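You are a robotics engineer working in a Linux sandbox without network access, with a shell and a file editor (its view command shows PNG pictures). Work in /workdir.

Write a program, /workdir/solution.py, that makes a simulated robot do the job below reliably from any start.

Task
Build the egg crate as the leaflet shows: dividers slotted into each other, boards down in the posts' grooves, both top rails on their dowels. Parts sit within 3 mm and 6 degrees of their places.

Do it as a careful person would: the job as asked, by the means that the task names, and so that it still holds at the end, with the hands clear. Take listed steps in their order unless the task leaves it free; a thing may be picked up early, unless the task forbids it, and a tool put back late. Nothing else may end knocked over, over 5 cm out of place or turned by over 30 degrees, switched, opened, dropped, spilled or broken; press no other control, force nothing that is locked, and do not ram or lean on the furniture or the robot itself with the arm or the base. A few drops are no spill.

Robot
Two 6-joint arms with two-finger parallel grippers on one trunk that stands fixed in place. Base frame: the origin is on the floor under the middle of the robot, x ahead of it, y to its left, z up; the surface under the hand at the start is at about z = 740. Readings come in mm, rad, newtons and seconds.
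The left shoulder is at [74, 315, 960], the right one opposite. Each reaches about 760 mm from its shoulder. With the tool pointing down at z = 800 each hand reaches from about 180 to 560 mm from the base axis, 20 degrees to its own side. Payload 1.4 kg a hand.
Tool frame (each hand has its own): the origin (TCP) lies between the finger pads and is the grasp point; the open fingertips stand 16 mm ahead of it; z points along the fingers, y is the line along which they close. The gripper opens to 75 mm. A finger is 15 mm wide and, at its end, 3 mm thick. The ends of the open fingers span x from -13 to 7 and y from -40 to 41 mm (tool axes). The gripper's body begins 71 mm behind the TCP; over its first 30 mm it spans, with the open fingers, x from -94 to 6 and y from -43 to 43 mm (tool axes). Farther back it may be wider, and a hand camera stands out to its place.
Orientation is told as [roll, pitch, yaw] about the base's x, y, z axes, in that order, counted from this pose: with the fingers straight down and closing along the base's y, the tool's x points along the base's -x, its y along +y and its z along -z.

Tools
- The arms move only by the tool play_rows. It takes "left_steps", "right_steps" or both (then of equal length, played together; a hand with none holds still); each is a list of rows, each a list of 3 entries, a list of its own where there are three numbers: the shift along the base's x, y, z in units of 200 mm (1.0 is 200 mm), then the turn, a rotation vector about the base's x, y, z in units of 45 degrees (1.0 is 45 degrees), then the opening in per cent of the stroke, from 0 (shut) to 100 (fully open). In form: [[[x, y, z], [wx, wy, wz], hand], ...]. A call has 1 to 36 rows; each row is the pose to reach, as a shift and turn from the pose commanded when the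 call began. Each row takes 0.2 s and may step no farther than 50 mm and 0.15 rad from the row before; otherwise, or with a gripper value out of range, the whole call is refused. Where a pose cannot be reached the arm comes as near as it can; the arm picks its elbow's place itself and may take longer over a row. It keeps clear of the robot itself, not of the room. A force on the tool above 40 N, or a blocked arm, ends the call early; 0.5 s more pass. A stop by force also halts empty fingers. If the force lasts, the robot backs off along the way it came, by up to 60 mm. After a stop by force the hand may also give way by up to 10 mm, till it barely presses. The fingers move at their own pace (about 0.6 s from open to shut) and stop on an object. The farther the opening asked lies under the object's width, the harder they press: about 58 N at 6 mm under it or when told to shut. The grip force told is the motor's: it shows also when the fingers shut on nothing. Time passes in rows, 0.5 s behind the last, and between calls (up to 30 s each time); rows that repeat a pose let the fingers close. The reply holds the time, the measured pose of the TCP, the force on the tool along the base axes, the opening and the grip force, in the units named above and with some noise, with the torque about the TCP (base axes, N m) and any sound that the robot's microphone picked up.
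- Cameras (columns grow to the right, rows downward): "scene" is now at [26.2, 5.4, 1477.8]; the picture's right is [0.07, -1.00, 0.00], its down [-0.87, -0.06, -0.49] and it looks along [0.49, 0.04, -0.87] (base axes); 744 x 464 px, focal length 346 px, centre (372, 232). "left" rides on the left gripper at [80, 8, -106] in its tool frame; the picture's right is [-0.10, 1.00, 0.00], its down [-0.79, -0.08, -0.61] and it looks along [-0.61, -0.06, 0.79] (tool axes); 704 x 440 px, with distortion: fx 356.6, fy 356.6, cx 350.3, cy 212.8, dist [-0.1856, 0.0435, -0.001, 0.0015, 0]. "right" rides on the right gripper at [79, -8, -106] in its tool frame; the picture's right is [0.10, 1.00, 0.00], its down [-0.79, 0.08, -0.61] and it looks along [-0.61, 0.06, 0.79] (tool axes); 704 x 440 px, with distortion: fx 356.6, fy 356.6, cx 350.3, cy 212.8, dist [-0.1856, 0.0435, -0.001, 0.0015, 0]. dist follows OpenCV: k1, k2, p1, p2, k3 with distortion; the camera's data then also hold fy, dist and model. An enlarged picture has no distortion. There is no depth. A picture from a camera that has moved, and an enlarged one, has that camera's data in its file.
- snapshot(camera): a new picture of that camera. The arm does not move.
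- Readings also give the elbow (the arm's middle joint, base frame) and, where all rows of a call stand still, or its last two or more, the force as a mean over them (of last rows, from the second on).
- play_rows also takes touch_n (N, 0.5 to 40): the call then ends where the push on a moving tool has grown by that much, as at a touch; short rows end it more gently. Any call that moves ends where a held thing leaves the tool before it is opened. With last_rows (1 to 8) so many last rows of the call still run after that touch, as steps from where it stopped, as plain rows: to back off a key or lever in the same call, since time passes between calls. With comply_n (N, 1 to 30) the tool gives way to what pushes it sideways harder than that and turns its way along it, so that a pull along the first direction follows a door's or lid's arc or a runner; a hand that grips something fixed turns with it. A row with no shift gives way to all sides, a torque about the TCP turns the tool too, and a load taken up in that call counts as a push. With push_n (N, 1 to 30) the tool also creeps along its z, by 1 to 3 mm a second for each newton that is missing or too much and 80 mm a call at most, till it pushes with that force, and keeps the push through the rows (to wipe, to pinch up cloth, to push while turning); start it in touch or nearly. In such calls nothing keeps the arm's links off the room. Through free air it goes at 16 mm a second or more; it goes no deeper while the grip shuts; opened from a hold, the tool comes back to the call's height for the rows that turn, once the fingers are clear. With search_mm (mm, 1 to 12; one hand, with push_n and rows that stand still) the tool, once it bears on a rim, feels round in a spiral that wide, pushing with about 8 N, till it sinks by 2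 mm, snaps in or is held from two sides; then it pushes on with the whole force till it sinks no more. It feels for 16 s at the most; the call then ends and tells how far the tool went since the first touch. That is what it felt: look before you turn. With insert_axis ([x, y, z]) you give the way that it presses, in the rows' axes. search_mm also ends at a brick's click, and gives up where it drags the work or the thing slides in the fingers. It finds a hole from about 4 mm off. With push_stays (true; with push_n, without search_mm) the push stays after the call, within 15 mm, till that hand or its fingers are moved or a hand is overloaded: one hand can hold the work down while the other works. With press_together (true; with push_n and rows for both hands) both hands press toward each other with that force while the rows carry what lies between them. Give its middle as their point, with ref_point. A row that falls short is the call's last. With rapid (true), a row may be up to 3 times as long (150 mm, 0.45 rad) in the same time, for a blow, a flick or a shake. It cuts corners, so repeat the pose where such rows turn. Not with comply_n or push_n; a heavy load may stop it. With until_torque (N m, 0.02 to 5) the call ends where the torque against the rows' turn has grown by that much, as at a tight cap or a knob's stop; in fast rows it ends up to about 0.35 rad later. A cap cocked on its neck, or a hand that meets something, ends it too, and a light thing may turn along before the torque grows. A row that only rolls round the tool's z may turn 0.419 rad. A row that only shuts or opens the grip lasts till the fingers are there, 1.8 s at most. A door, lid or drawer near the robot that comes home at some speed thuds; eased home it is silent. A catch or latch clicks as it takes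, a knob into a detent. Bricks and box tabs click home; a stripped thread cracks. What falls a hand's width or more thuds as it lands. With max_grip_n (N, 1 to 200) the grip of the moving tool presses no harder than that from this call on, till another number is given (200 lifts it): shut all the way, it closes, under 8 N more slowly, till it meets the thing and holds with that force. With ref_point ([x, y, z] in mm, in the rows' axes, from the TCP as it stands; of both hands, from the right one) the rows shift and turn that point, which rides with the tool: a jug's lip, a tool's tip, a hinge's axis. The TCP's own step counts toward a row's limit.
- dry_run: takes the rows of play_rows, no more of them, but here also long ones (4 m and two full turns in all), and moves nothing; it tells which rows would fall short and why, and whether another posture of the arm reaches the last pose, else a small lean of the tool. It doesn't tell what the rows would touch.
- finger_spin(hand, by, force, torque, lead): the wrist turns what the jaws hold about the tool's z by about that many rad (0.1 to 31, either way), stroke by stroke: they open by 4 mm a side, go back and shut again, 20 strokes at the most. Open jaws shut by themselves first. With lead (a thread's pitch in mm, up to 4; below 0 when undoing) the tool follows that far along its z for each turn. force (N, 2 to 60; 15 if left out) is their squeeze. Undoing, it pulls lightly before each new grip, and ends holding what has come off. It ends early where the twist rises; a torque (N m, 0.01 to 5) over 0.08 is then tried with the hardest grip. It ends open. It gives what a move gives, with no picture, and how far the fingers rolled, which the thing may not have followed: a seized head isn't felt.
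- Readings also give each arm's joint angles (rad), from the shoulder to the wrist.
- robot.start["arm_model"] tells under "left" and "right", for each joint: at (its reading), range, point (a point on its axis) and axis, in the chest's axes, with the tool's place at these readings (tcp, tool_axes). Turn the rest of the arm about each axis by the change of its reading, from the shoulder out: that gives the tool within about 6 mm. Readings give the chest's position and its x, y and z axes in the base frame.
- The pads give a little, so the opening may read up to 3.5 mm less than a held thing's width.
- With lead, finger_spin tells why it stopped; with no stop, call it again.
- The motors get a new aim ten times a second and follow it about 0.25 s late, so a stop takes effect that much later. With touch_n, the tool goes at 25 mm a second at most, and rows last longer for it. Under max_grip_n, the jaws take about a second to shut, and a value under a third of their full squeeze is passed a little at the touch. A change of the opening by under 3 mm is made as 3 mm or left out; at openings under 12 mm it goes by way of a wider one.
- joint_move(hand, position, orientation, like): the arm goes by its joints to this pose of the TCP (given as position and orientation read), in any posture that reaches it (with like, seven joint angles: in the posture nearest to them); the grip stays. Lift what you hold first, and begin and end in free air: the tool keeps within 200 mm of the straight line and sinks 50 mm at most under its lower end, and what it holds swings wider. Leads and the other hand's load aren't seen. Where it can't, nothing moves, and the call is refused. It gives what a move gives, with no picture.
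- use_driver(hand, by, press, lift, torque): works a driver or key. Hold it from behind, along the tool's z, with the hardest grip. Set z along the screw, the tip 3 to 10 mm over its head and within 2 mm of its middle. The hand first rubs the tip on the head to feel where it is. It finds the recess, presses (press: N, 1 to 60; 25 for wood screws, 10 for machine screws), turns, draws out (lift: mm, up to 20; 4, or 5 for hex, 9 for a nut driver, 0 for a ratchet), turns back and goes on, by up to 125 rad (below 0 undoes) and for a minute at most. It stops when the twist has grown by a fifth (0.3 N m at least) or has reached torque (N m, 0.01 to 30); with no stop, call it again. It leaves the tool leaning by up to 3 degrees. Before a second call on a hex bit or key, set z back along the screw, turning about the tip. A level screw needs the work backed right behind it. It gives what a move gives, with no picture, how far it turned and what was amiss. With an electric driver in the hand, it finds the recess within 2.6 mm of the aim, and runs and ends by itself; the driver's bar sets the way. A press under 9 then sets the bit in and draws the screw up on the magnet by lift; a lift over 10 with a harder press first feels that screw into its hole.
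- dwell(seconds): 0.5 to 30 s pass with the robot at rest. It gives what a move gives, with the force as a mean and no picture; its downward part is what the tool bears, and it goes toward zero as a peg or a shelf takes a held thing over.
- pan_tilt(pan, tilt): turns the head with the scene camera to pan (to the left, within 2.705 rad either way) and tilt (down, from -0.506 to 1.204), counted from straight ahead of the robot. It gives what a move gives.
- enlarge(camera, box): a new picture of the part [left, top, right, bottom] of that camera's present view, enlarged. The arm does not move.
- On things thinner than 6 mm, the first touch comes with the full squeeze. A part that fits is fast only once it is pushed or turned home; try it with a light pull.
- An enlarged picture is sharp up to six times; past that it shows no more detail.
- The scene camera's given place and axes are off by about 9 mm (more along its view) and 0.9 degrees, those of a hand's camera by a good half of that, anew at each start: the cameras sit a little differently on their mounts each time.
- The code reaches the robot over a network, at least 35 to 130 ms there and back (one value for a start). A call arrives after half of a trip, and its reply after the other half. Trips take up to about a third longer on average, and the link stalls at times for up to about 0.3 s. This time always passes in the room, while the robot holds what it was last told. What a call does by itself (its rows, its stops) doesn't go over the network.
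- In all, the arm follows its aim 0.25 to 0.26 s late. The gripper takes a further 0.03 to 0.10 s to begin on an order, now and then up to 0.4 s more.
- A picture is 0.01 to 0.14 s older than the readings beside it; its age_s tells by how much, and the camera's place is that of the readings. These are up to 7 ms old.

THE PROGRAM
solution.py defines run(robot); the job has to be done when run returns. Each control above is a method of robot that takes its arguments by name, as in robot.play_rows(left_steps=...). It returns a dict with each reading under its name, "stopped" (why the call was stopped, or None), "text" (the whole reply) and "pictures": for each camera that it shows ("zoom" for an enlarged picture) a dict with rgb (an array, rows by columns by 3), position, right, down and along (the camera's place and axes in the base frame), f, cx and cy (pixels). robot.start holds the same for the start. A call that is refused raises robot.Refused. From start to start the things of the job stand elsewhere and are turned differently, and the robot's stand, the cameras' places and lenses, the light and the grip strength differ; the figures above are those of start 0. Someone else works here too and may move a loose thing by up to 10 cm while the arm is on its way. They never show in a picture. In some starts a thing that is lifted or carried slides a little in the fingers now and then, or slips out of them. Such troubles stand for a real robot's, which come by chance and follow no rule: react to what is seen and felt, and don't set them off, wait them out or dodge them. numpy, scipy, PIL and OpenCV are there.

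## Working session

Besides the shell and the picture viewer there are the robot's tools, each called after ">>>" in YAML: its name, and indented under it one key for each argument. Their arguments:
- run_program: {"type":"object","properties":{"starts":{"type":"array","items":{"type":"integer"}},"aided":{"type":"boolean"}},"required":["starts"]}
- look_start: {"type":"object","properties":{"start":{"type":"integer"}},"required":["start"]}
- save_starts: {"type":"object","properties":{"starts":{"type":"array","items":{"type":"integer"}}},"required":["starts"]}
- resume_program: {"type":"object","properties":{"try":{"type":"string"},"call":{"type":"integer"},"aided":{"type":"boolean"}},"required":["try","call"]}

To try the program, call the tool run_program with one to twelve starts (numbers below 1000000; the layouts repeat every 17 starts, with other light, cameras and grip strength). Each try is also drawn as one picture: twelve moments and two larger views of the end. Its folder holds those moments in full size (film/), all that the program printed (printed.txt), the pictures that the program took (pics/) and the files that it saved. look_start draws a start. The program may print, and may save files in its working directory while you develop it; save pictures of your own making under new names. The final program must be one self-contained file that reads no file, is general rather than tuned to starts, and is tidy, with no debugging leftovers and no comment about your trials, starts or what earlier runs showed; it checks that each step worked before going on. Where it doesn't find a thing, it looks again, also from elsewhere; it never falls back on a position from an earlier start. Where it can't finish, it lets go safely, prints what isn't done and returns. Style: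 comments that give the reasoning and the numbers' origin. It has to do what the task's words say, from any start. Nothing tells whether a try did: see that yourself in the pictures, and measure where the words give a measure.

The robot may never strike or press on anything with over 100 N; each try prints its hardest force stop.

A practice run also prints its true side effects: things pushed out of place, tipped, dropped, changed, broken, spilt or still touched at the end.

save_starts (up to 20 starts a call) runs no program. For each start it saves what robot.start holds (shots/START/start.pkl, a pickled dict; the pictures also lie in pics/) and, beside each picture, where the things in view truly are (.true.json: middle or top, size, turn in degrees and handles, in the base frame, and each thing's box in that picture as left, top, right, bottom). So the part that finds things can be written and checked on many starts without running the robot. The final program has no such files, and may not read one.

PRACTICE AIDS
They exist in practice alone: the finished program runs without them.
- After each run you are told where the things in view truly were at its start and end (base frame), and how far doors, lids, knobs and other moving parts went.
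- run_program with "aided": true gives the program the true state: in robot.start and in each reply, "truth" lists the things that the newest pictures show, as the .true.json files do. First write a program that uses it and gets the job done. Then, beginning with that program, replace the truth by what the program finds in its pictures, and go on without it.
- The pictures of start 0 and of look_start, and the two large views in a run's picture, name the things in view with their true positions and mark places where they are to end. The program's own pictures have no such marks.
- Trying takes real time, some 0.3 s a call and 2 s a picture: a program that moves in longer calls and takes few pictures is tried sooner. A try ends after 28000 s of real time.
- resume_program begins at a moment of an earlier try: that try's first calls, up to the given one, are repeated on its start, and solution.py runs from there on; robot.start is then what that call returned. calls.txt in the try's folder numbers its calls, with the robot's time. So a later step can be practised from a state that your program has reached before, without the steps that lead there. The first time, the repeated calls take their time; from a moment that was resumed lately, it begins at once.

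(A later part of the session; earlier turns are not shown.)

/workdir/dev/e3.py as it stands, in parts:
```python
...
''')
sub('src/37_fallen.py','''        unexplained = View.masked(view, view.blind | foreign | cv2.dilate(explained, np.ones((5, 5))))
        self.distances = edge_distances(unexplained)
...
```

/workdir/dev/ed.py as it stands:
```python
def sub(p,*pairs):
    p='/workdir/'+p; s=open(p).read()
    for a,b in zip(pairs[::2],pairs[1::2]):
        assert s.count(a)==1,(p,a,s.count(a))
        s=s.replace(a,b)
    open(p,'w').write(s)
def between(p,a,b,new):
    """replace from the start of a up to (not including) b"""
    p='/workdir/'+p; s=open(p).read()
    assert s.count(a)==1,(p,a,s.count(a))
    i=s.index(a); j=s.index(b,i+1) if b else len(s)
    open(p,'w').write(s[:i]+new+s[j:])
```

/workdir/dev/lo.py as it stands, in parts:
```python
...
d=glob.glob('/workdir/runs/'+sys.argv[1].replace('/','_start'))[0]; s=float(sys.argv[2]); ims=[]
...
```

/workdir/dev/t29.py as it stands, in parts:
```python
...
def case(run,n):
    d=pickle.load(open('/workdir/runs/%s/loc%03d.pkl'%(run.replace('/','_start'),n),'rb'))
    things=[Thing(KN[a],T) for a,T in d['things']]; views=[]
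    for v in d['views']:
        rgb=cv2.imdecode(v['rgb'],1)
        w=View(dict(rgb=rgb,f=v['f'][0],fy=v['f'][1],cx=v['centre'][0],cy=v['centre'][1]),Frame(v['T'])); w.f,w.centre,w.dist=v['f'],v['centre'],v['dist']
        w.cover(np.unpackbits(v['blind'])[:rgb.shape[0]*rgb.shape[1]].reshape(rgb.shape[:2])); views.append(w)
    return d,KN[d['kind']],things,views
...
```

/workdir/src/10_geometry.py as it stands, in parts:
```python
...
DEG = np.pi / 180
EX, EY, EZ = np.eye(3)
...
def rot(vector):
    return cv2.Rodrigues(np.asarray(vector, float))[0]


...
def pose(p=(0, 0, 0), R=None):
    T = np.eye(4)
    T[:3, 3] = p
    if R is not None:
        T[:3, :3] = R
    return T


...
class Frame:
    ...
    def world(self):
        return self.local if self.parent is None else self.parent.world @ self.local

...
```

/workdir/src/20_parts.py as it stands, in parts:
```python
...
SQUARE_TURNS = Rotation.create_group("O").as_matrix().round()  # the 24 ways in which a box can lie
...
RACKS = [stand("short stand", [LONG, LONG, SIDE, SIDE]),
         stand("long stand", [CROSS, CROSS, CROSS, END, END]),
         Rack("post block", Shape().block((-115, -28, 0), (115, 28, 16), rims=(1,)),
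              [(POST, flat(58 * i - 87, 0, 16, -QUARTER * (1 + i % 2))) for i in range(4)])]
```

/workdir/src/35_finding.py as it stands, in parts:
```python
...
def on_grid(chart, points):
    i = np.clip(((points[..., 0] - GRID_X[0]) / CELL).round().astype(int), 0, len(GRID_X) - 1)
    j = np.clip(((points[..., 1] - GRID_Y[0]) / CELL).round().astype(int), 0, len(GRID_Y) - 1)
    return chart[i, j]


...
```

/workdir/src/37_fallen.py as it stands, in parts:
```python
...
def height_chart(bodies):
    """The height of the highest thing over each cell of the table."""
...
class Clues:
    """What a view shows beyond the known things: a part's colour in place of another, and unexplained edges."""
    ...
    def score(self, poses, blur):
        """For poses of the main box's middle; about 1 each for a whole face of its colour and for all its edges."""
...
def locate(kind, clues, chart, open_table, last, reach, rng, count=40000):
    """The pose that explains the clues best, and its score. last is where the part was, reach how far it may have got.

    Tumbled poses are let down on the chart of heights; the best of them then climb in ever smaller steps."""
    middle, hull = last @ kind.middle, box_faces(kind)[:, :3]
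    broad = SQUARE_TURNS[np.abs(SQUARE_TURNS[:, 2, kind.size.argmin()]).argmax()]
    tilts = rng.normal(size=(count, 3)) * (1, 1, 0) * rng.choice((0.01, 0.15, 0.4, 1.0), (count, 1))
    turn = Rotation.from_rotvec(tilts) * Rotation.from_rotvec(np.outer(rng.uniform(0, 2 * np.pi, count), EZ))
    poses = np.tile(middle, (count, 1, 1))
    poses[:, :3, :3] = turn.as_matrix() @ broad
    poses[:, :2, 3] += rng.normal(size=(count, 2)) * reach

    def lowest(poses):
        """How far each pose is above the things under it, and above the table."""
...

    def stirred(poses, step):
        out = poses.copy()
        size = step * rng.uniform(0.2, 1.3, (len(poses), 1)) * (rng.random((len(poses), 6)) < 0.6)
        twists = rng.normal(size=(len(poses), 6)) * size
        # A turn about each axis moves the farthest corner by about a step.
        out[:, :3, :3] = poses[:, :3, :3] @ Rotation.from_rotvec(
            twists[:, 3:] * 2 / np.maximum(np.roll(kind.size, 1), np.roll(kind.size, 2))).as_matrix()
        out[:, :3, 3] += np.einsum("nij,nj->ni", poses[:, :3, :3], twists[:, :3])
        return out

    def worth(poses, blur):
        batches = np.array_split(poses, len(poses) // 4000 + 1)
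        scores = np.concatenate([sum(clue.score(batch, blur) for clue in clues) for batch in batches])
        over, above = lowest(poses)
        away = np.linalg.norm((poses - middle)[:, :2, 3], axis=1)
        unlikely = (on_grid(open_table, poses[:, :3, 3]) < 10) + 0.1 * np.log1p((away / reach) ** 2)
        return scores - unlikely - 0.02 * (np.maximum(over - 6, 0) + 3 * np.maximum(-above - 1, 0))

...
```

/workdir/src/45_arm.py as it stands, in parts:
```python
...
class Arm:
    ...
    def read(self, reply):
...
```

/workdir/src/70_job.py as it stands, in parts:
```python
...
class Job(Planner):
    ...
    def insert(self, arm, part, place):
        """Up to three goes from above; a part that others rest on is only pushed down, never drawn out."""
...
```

```bash
cd /workdir && sed -n 60,151p src/40_kinematics.py; for s in 63 64 67 69 72; do echo == $s; grep -E "locate#|found|INDUCED" runs/028_start$s/log.txt | cut -c1-120 | head -14; done
```

```text
def drawn_in(q):
    """Joint angles with an overstretched elbow bent into its range; the tool keeps its direction."""
    excess = np.maximum(LOW[2] - q[..., 2:3], 0)
    return np.clip(q + excess * [0, -0.5, 1, -0.5, 0, 0], LOW, HIGH)


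def point_slopes(frames, points):
    """The velocities of points on the tool for each joint: points by 3 by 6."""
    axes = np.array([T[:3, axis] for T, axis in zip(frames, AXES)])
    origins = np.array([T[:3, 3] for T in frames[:6]])
    return np.cross(axes, np.reshape(points, (-1, 1, 3)) - origins).transpose(0, 2, 1)


def tool_pose(p, heading, tilt):
    """Fingers down and leaning by tilt towards the heading; the camera is on the other side."""
    return pose(p, rot((0, 0, heading)) @ rot((0, -tilt, 0)) @ DOWN)


# ----------------------------------------------------------------------------
# The gripper's outline in the tool's axes, measured in pictures of the hands
# ----------------------------------------------------------------------------
STROKE, TIP = 75.0, 16.0
# A finger is a plate, straight on the camera's side at x = 7: z, its far edge's x, its thickness.
FINGER = np.array([(TIP, -7, 2), (-11, -28, 6), (-40, -52, 17), (-52, -68, 21.5), (-65, -92, 23.3), (-73, -94, 23.3)])


@cache
def gripper_balls(opening):
    """Balls (x, y, z, radius) that cover the hand, small and close together at the fingertips."""
    balls = []
    for z in (16, 12, 8, 3, -2, -8, -14, -21, -28, -36, -45, -55):
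        far, thick = (np.interp(-z, -FINGER[:, 0], FINGER[:, k]) for k in (1, 2))
        for x in np.linspace(far, 7, 4 if z > 0 else 6):
            balls += [(x, side * (opening / 2 + y), z, 0) for side in (-1, 1) for y in (0, thick)]
    wide = max(opening / 2 + 12, 32)
    balls += [(x, y, -78, 14) for x in (-82, -57, -31, -5) for y in np.linspace(-wide, wide, 4)]
    balls += [(-44, 0, z, 42) for z in (-120, -160, -200)]
    balls += [(x, 0, -120, 10) for x in (15, 35, 55)] + [(85, 0, -112, 22)]
    return np.array(balls)


def arm_balls(frames):
    """Balls that cover the upper arm and the forearm."""
    shoulder, elbow, wrist = (frames[i][..., :3, 3] for i in (1, 2, 3))
    centres = [a + (b - a) * s for a, b in ((shoulder, elbow), (elbow, wrist)) for s in (0.25, 0.5, 0.75, 1)]
    centres = np.stack(centres, -2)
    return np.concatenate([centres, np.full((*centres.shape[:-1], 1), 55.0)], -1)


def carried(tools, balls):
    """Balls in the tool's axes, brought to tool poses."""
    centres = balls[:, :3] @ np.swapaxes(tools[..., :3, :3], -1, -2) + tools[..., None, :3, 3]
    return np.concatenate([centres, np.broadcast_to(balls[:, 3:], (*centres.shape[:-1], 1))], -1)


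def clearance(balls, bodies, table=TABLE, enough=30.0):
    """The smallest gap between each set of balls and the table or the bodies' boxes."""
    row = balls.reshape(-1, 4)
    gap = np.minimum(row[:, 2] - row[:, 3] - table, enough)
    for body in bodies:
        T, boxes = body.world, body.shape.boxes
        lo, hi = boxes[:, 0].min(0), boxes[:, 1].max(0)
        local = (row[:, :3] - T[:3, 3]) @ T[:3, :3]
        near = np.flatnonzero((np.maximum(lo - local, local - hi).max(1) < row[:, 3] + enough))
        for lo, hi in boxes if len(near) else []:
            beyond = np.maximum(lo - local[near], local[near] - hi)
            distance = np.linalg.norm(np.maximum(beyond, 0), axis=1) + np.minimum(beyond.max(1), 0)
            gap[near] = np.minimum(gap[near], distance - row[near, 3])
    return gap.reshape(balls.shape[:-1]).min(-1)


def finger_corners(opening, side, rows):
    return np.array([(x, side * (opening / 2 + y), z) for z, far, thick in FINGER[rows]
                     for x in (far, 7) for y in (0, thick)])


def fingers_shape(opening):
    """The fingertips' outline as the hand's own camera sees it: the near outer edge and the pad's far edge."""
    shape = Shape()
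    for side in (-1, 1):
        outer = [(7, thick, z) for z, _, thick in FINGER[:2]]
        inner = [(7, 0, TIP)] + [(far, 0, z) for z, far, _ in FINGER[:2]]
        for line in (outer, inner):
            line = (np.array(line) + (0, opening / 2 + 0.25, 0)) * (1, side, 1)
            shape.edges += [(a, b, EX, EX, False) for a, b in zip(line, line[1:])]
    return shape


# Boxes that cover the arm in pictures: (link, corner, corner). The first is the gripper's slide.
COVERS = [(link, box_points(np.array(lo, float), np.array(hi, float), 25)) for link, lo, hi in [
    (6, (-96, -46, -95), (7, 46, -63)), (6, (-76, -32, -170), (-12, 32, -90)), (6, (-20, -20, -138), (108, 20, -92)),
    (3, (-40, -42, -45), (112, 42, 95)), (2, (-45, -52, -45), (285, 52, 105)), (1, (-50, -58, -60), (50, 58, 310))]]
== 63
  85  119.5    INDUCED DROP long divider [356.9 252.9 799.2]
 105  140.9   locate#1 3s long divider score 0.74 [369.4 257.9 762.9] up [-0.9 -9.9 -0.6]
 106  140.9   locate#2 7s long divider score 1.71 [371.7 255.7 763.9] up [-2.2 -9.8 -0.0]
 109  157.4   locate#3 8s long divider score 1.71 [372.4 256.6 763.3] up [-2.1 -9.8 0.1]
 109  157.4  found long divider [372.4 256.7 762.6] up [-2.0 -9.8 0.1] on None
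 163  230.6   locate#4 4s long divider score 0.91 [375.7 250.5 759.3] up [-0.7 -8.2 5.7]
 164  230.6   locate#5 9s long divider score 1.96 [378.8 249.6 760.6] up [-1.9 -9.8 -0.1]
 167  249.6   locate#6 7s long divider score 2.04 [378.1 249.2 761.8] up [-1.8 -9.8 -0.1]
 167  249.6  found long divider [378.3 249.2 761.1] up [-1.9 -9.8 0.1] on None
== 64
 179  248.6    INDUCED DROP long divider [328.0 332.4 834.0]
 199  268.2   locate#1 3s long divider score 0.76 [355.6 332.1 764.6] up [-0.7 -8.0 6.0]
 200  268.2   locate#2 6s long divider score 1.59 [346.3 322.6 786.6] up [0.2 -7.8 6.2]
 203  286.4   locate#3 7s long divider score 1.59 [348.6 327.6 784.3] up [-1.0 -7.8 6.2]
 203  286.4  found long divider [349.6 326.7 780.9] up [-0.7 -7.8 6.2] on short stand
 252  351.3   locate#4 3s long divider score 0.79 [380.6 325.9 839.7] up [8.0 6.0 0.2]
 253  351.3   locate#5 7s long divider score 1.35 [377.6 358.6 830.3] up [-7.1 1.9 6.7]
 256  365.4   locate#6 7s long divider score 1.01 [365.5 351.8 796.6] up [4.1 -2.5 8.8]
 256  365.4  found long divider [366.1 352.2 797.1] up [-4.0 -2.5 -8.8] on None
 297  429.3   locate#7 3s long divider score 0.83 [389.4 361.3 828.7] up [-7.7 -0.6 -6.4]
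 298  429.3   locate#8 6s long divider score 1.68 [388.2 362.0 828.0] up [-7.7 -0.7 -6.4]
 301  443.9   locate#9 6s long divider score 1.15 [366.8 343.9 822.3] up [-5.8 -0.6 -8.1]
 301  443.9  found long divider [367.0 344.3 820.9] up [-5.7 0.6 8.2] on None
 340  495.5   locate#10 3s long divider score 0.89 [384.2 365.1 833.3] up [-7.7 2.3 6.0]
== 67
 177  212.8   locate#1 3s long divider score 1.02 [337.1 383.4 755.6] up [-0.5 9.8 -1.6]
 178  212.8   locate#2 7s long divider score 1.97 [337.3 383.1 756.6] up [-0.3 9.9 -1.3]
 181  227.9   locate#3 6s long divider score 1.57 [331.8 375.9 769.9] up [0.1 10.0 -0.6]
 181  227.9  found long divider [332.5 377.7 766.5] up [0.0 10.0 -0.1] on short stand
 744  832.7    INDUCED DROP post [579.1 284.4 850.9]
 763  851.9   locate#4 2s post score 1.38 [682.0 152.9 761.3] up [7.7 6.3 0.8]
 764  851.9   locate#5 5s post score 2.66 [687.1 155.1 755.7] up [8.6 5.1 0.4]
 767  865.6   locate#6 7s post score 2.58 [693.1 156.2 753.1] up [-10.0 0.1 -0.0]
 767  865.6  found post [692.8 155.6 752.0] up [10.0 0.0 0.0] on None
== 69
 468  543.7    INDUCED DROP post [656.7 225.0 833.6]
 487  564.4   locate#1 5s post score 1.69 [703.5 248.1 766.6] up [0.5 9.6 2.9]
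 488  564.4   locate#2 6s post score 3.47 [708.6 249.2 761.7] up [9.6 0.7 -2.7]
 491  580.1   locate#3 6s post score 2.00 [706.6 248.5 763.8] up [9.6 0.8 -2.7]
 491  580.1  found post [708.0 248.9 762.5] up [-0.7 9.6 -2.7] on None
== 72
 297  347.7    INDUCED DROP cross divider [419.7 -306.4 844.5]
 316  369.2   locate#1 5s cross divider score 1.47 [361.1 -299.7 750.3] up [0.4 9.4 -3.5]
 317  369.2   locate#2 5s cross divider score 2.93 [358.9 -299.4 755.9] up [0.1 8.7 5.0]
 320  386.4   locate#3 6s cross divider score 2.61 [360.0 -300.7 753.3] up [0.1 8.8 4.7]
 320  386.4  found cross divider [359.8 -300.4 753.8] up [-0.0 8.8 -4.8] on None
 397  488.0   locate#4 4s cross divider score 1.45 [361.6 -300.8 744.9] up [0.1 9.9 -1.5]
 398  488.0   locate#5 5s cross divider score 3.07 [359.3 -299.9 753.3] up [0.3 8.7 -4.9]
 402  506.4   locate#6 6s cross divider score 2.69 [359.3 -299.9 753.2] up [0.1 8.9 -4.6]
 402  506.4  found cross divider [359.0 -300.0 753.5] up [0.0 8.8 -4.7] on None
 481  611.7   locate#7 4s cross divider score 1.45 [358.1 -299.3 754.4] up [0.4 8.7 -5.0]
 482  611.7   locate#8 5s cross divider score 3.09 [358.6 -299.7 754.3] up [0.0 8.7 -4.9]
 485  628.5   locate#9 4s cross divider score 2.73 [359.3 -300.1 752.9] up [0.1 8.8 -4.7]
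 485  628.5  found cross divider [359.0 -300.0 753.5] up [-0.0 8.8 -4.7] on None
 564  735.0   locate#10 3s cross divider score 1.46 [361.6 -301.0 744.3] up [0.0 9.9 -1.6]
```

```bash
cd /workdir && export OMP_NUM_THREADS=1 && cat dev/base.py && python3 dev/t29.py 028/64:5 028/64:6 028/64:9 028/63:6 && grep -n "CELL\b\|GRID_X =" src/*.py | head -4; grep -n -A8 "def on_grid" src/*.py; grep -n -A6 "^def shifted" src/10*.py
```

```text
import json,pickle,time,glob,sys
for f in sorted(glob.glob('/workdir/src/*.py')): exec(compile(open(f).read(),f,'exec'))
np.set_printoptions(precision=2,suppress=True,linewidth=170)
def load(p):
    d=json.load(open(p+'.json')); d['rgb']=cv2.imread(p+'.png')[:,:,::-1].copy(); return d
def draw(view,marks,scale=1):
    im=cv2.resize(view.rgb[:,:,::-1],None,fx=scale,fy=scale,interpolation=cv2.INTER_LINEAR).copy()
    if view.blind is not None:
        b=cv2.resize(view.blind,im.shape[1::-1],interpolation=cv2.INTER_NEAREST)>0; im[b]=im[b]*.7+(70,0,0)
    m=[m for m in marks if m.view is view]
    if m:
        m=m[0]
        w=m.residuals(1.)[1] if hasattr(m,'sure') else np.ones(len(m.uv))
        for p,ww in zip(m.uv,w):
            cv2.circle(im,tuple((((p+.5)*scale-.5)*8).round().astype(int)),6,(0,255,0) if ww>.15 else (255,0,255),-1,cv2.LINE_AA,3)
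    return im
KINDS={'egg crate floor':(FLOOR,758),'corner post':(POST,756),'long divider':(LONG,748),'long side board':(SIDE,748),'end board':(END,748),'top rail':(RAIL,740),'cross divider':(CROSS,748)}
def truth_things(t):
    T=[Thing(KINDS[x['name']][0],flat(*x['centre'][:2],KINDS[x['name']][1],x['yaw']*DEG)) for x in t if x['name'] in KINDS]
    for r in RACKS:
        ps=[p for p in T if p.kind in [k for k,_ in r.stock]]
        if len(ps)!=len(r.stock): continue
        c=np.mean([p.world[:2,3] for p in ps],0)
        yaw=yaw_of(ps[0].world) if r.name!='post block' else yaw_of(max(ps,key=lambda p:p.world[1,3]).world)+QUARTER
        rk=Thing(r,flat(*c,740,yaw)); T.append(rk)
        for p in ps: p.attach(rk)
    return T
def layout(i): return truth_things(pickle.load(open('/workdir/dev/layouts.pkl','rb'))[i%17])
src/35_finding.py:13:CELL = 5.0
src/35_finding.py:14:GRID_X, GRID_Y = np.arange(60, 900, CELL), np.arange(-800, 800, CELL)  # all that the arms can reach
src/35_finding.py:23:    i = np.clip(((points[..., 0] - GRID_X[0]) / CELL).round().astype(int), 0, len(GRID_X) - 1)
src/35_finding.py:24:    j = np.clip(((points[..., 1] - GRID_Y[0]) / CELL).round().astype(int), 0, len(GRID_Y) - 1)
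src/35_finding.py:22:def on_grid(chart, points):
src/35_finding.py-23-    i = np.clip(((points[..., 0] - GRID_X[0]) / CELL).round().astype(int), 0, len(GRID_X) - 1)
src/35_finding.py-24-    j = np.clip(((points[..., 1] - GRID_Y[0]) / CELL).round().astype(int), 0, len(GRID_Y) - 1)
src/35_finding.py-25-    return chart[i, j]
src/35_finding.py-26-
src/35_finding.py-27-
src/35_finding.py-28-def colour_shares(view, table):
src/35_finding.py-29-    """How likely each pixel is to show each colour, and its tint. Of the pixels in table, most show the table."""
src/35_finding.py-30-    log = np.log(cv2.GaussianBlur(view.rgb.astype(np.float32), (0, 0), 0.7) + 6)
67:def shifted(T, by):
68-    """Poses of any array shape, shifted in their parent's axes."""
69-    return T + pose(by, np.zeros((3, 3))) * [[1], [1], [1], [0]]
70-
71-
72-def nudge(T, twist):
73-    """T moved by (shift, turn), both in its own axes."""
```

View /workdir/dev/a.png

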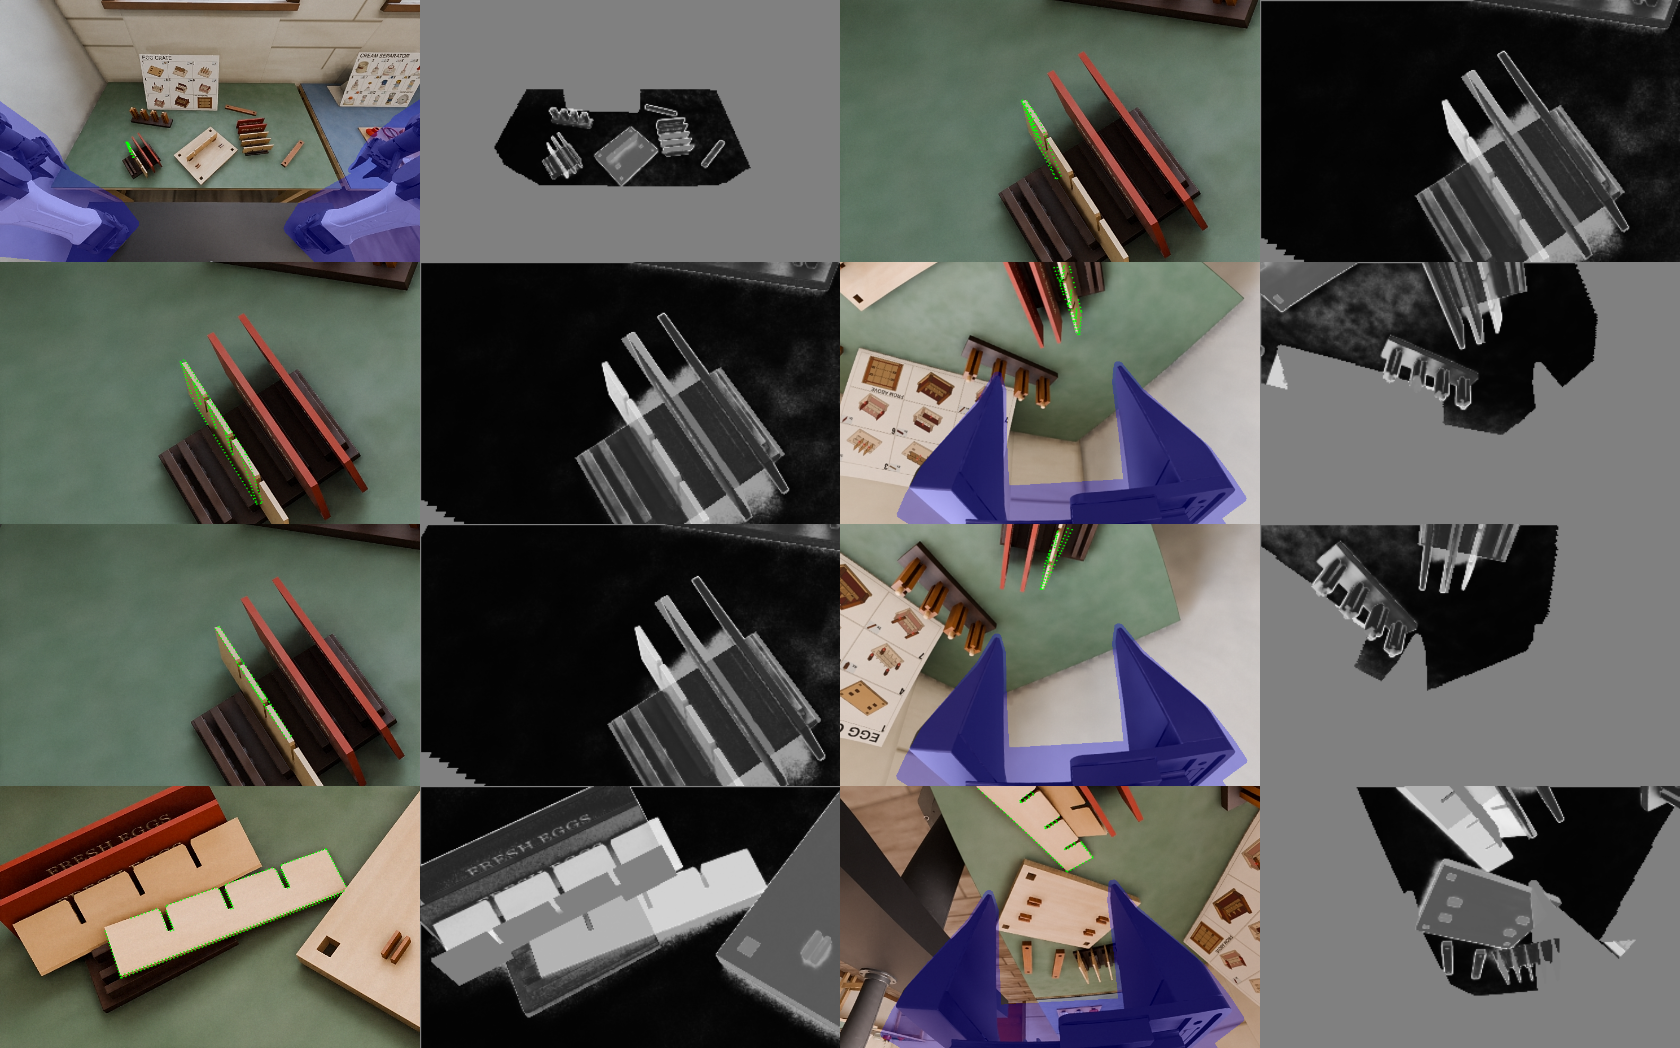

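```bash
cd /workdir && export OMP_NUM_THREADS=1 && cp -r src dev/bak/src_028 && python3 - <<'E'
import sys; sys.path.insert(0,'dev')
from ed import *
sub('src/37_fallen.py',
'''    def stirred(poses, step):''',
'''    def overhang(poses):
        """How far each pose's middle lies outside the points on which it rests."""
        offsets = hull @ poses[:, :3, :3].transpose(0, 2, 1).astype(np.float32)
        points = offsets + poses[:, None, :3, 3]
        resting = points[..., 2:] - on_grid(props, points)[..., None] < 7
        return -np.where(resting, offsets @ ways, -60).max(1).min(1)

    def stirred(poses, step):''',
'''        scores = np.concatenate([sum(clue.score(batch, blur) for clue in clues) for batch in batches])
''','''        scores = np.concatenate([sum(clue.score(batch, blur) for clue in clues)
                                 - 0.012 * np.maximum(overhang(batch) - 8, 0) for batch in batches])
''',
'''    broad = SQUARE_TURNS''','''    # A thin prop would slip through between the hull's points, so each is made 10 mm wider all round.
    props = cv2.dilate(chart, np.ones((5, 5)))
    ways = np.float32([rot(EZ * a * DEG)[:, 0] for a in range(0, 360, 45)]).T
    broad = SQUARE_TURNS''')
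E
cat > dev/t31.py <<'E'
exec(open('/workdir/dev/t29.py').read().split("if __name__")[0])
for a in sys.argv[1:]:
    run,n=a.split(':'); d,kind,things,views=case(run,int(n))
    clues=[Clues(v,kind,things,[trunk],d['open']) for v in views]; t0=time.time()
    T,s=locate(kind,clues,height_chart(things),d['open'],d['last'],d['reach'],np.random.default_rng(1))
    f=lambda T:'%s up %s'%((T@kind.middle)[:3,3].round(),(T[2,:3]*10).round(1))
    print(a,kind.name,len(views),'old',f(d['T']),'new',f(T),'%.2f %.0fs'%(s,time.time()-t0),flush=True)
E
(python3 dev/t31.py 028/64:2 028/64:3 028/64:4 028/64:5 028/64:6 028/64:7 028/64:8 028/64:9 028/64:11 028/64:12 &  python3 dev/t31.py 028/63:2 028/63:3 028/67:2 028/67:3 028/69:2 028/69:3 028/72:2 028/72:3 028/65:2 028/66:2 028/68:2 028/71:2 028/70:2; wait)
```

```text
028/63:2 long divider 2 old [372. 256. 764.] up [-2.2 -9.8 -0. ] new [372. 256. 764.] up [-2.2  9.8  0. ] 1.71 5s
028/64:2 long divider 2 old [346. 323. 787.] up [ 0.2 -7.8  6.2] new [347. 322. 788.] up [ 0.2 -7.7  6.3] 1.58 5s
028/63:3 long divider 2 old [372. 257. 763.] up [-2.1 -9.8  0.1] new [372. 256. 764.] up [-2.1 -9.8  0.1] 1.71 6s
028/64:3 long divider 2 old [349. 328. 784.] up [-1.  -7.8  6.2] new [349. 327. 784.] up [-0.9 -7.8  6.1] 1.58 5s
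028/64:4 long divider 1 old [381. 326. 840.] up [8.  6.  0.2] new [381. 352. 829.] up [-7.2  0.2 -6.9] 0.55 3s
028/67:2 long divider 2 old [337. 383. 757.] up [-0.3  9.9 -1.3] new [337. 382. 757.] up [-0.3 10.  -0.9] 1.95 5s
028/64:5 long divider 2 old [378. 359. 830.] up [-7.1  1.9  6.7] new [375. 356. 829.] up [-7.1 -2.  -6.8] 1.09 5s
028/67:3 long divider 2 old [332. 376. 770.] up [ 0.1 10.  -0.6] new [332. 377. 769.] up [ 0. 10. -0.] 1.59 5s
028/64:6 long divider 2 old [366. 352. 797.] up [ 4.1 -2.5  8.8] new [360. 348. 788.] up [ 2.9 -2.6  9.2] 0.97 5s
028/69:2 post 2 old [709. 249. 762.] up [ 9.6  0.7 -2.7] new [703. 247. 768.] up [ 9.6  0.7 -2.8] 3.48 4s
028/64:7 long divider 1 old [389. 361. 829.] up [-7.7 -0.6 -6.4] new [386. 357. 826.] up [-7.2  0.1 -6.9] 0.58 3s
028/69:3 post 2 old [707. 249. 764.] up [ 9.6  0.8 -2.7] new [706. 248. 764.] up [-0.6  9.6 -2.7] 2.00 4s
028/64:8 long divider 2 old [388. 362. 828.] up [-7.7 -0.7 -6.4] new [379. 355. 819.] up [-6.6 -0.7 -7.5] 1.13 5s
028/72:2 cross divider 2 old [ 359. -299.  756.] up [0.1 8.7 5. ] new [ 360. -300.  753.] up [-0.1  8.7  5. ] 2.93 5s
028/64:9 long divider 2 old [367. 344. 822.] up [-5.8 -0.6 -8.1] new [357. 346. 792.] up [-3.  -2.7 -9.2] 0.93 5s
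028/72:3 cross divider 2 old [ 360. -301.  753.] up [0.1 8.8 4.7] new [ 360. -301.  754.] up [0.1 8.8 4.7] 2.70 5s
028/64:11 long divider 2 old [383. 358. 825.] up [-7.2  0.7  6.9] new [388. 361. 828.] up [-7.7  0.6  6.4] 1.44 5s
028/65:2 post 2 old [616. 407. 767.] up [ 9.6 -0.1  3. ] new [619. 409. 763.] up [-9.5  0.1  3.1] 2.73 4s
028/64:12 long divider 2 old [378. 353. 827.] up [-7.2  0.6  7. ] new [379. 354. 826.] up [-7.2  0.7  6.9] 0.92 5s
028/66:2 side board 2 old [337. 305. 778.] up [-0.2  0.2 10. ] new [337. 305. 778.] up [-0.2  0.1 10. ] 1.63 6s
028/68:2 top rail 2 old [359.   0. 748.] up [-0.   0.3 10. ] new [358.   0. 749.] up [-0.1  0.3 10. ] 3.99 4s
028/71:2 top rail 2 old [386. -22. 748.] up [-0.3  0.1 10. ] new [386. -22. 748.] up [-0.2  0.1 10. ] 3.69 4s
028/70:2 top rail 2 old [403. 117. 752.] up [ 0.1 10.  -0.2] new [403. 117. 753.] up [ 0.1 10.  -0.1] 3.45 4s
```

```bash
cd /workdir && export OMP_NUM_THREADS=1 && cat > dev/t32.py <<'E'
exec(open('/workdir/dev/t29.py').read().split("if __name__")[0])
for a in sys.argv[1:]:
    run,n=a.split(':'); d,kind,things,views=case(run,int(n))
    clues=[Clues(v,kind,things,[trunk],d['open']) for v in views]
    rack=[t for t in things if t.kind is RACKS[0]][0]
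    for k,L in rack.kind.stock[:2]:
        P=np.array([rack.world@L@pose((x,y,z),rot(EX*r*DEG))@kind.middle for x in range(-40,41,4) for y in (-1,0,1) for z in (0,3) for r in (-6,-3,0,3,6)])
        s=np.array([c.score(P,1.) for c in clues]); i=s.sum(0).argmax()
        print(a,P[i][:3,3],s[:,i],'old',[c.score((d['T']@kind.middle)[None],1.)[0].round(2) for c in clues],'last',(d['last']@kind.middle)[:3,3],d['reach'])
E
python3 dev/t32.py 028/64:4 028/64:5 028/64:6 028/64:8 028/64:9; python3 dev/lo.py 2>&1 | tail -1; cat dev/lo.py
```

```text
028/64:4 [304.25 353.58 772.83] [-0.38] old [np.float64(0.8)] last [358.09 332.42 780.82] 80
028/64:4 [346.99 340.55 772.93] [0.14] old [np.float64(0.8)] last [358.09 332.42 780.82] 80
028/64:5 [295.78 345.02 772.83] [-0.38 -0.08] old [np.float64(0.65), np.float64(0.81)] last [358.09 332.42 780.82] 80
028/64:5 [347.84 339.56 772.83] [0.09 0.32] old [np.float64(0.65), np.float64(0.81)] last [358.09 332.42 780.82] 80
028/64:6 [293.5  347.43 772.93] [-0.04 -0.11] old [np.float64(0.73), np.float64(0.37)] last [358.09 332.42 780.82] 80
028/64:6 [350.74 342.05 775.83] [0.3  0.06] old [np.float64(0.73), np.float64(0.37)] last [358.09 332.42 780.82] 80
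028/64:8 [295.64 344.98 772.82] [-0.38 -0.03] old [np.float64(0.77), np.float64(0.99)] last [369.4  348.16 796.3 ] 80
028/64:8 [362.9  352.5  772.82] [0.03 0.35] old [np.float64(0.77), np.float64(0.99)] last [369.4  348.16 796.3 ] 80
028/64:9 [295.61 344.92 772.82] [-0.04 -0.15] old [np.float64(0.96), np.float64(0.24)] last [369.4  348.16 796.3 ] 80
028/64:9 [344.63 336.84 775.82] [0.37 0.08] old [np.float64(0.96), np.float64(0.24)] last [369.4  348.16 796.3 ] 80
IndexError: list index out of range
import sys,cv2,numpy as np,glob
d=glob.glob('/workdir/runs/'+sys.argv[1].replace('/','_start'))[0]; s=float(sys.argv[2]); ims=[]
for n in sys.argv[3:]:
    im=cv2.resize(cv2.imread(d+'/loc%03d.jpg'%int(n)),None,fx=s,fy=s,interpolation=cv2.INTER_AREA); cv2.putText(im,n,(3,18),0,.6,(0,255,255),2); ims.append(im)
W=max(i.shape[1] for i in ims)
cv2.imwrite('/workdir/dev/a.png',np.vstack([cv2.copyMakeBorder(i,0,0,0,W-i.shape[1],0) for i in ims]))
```

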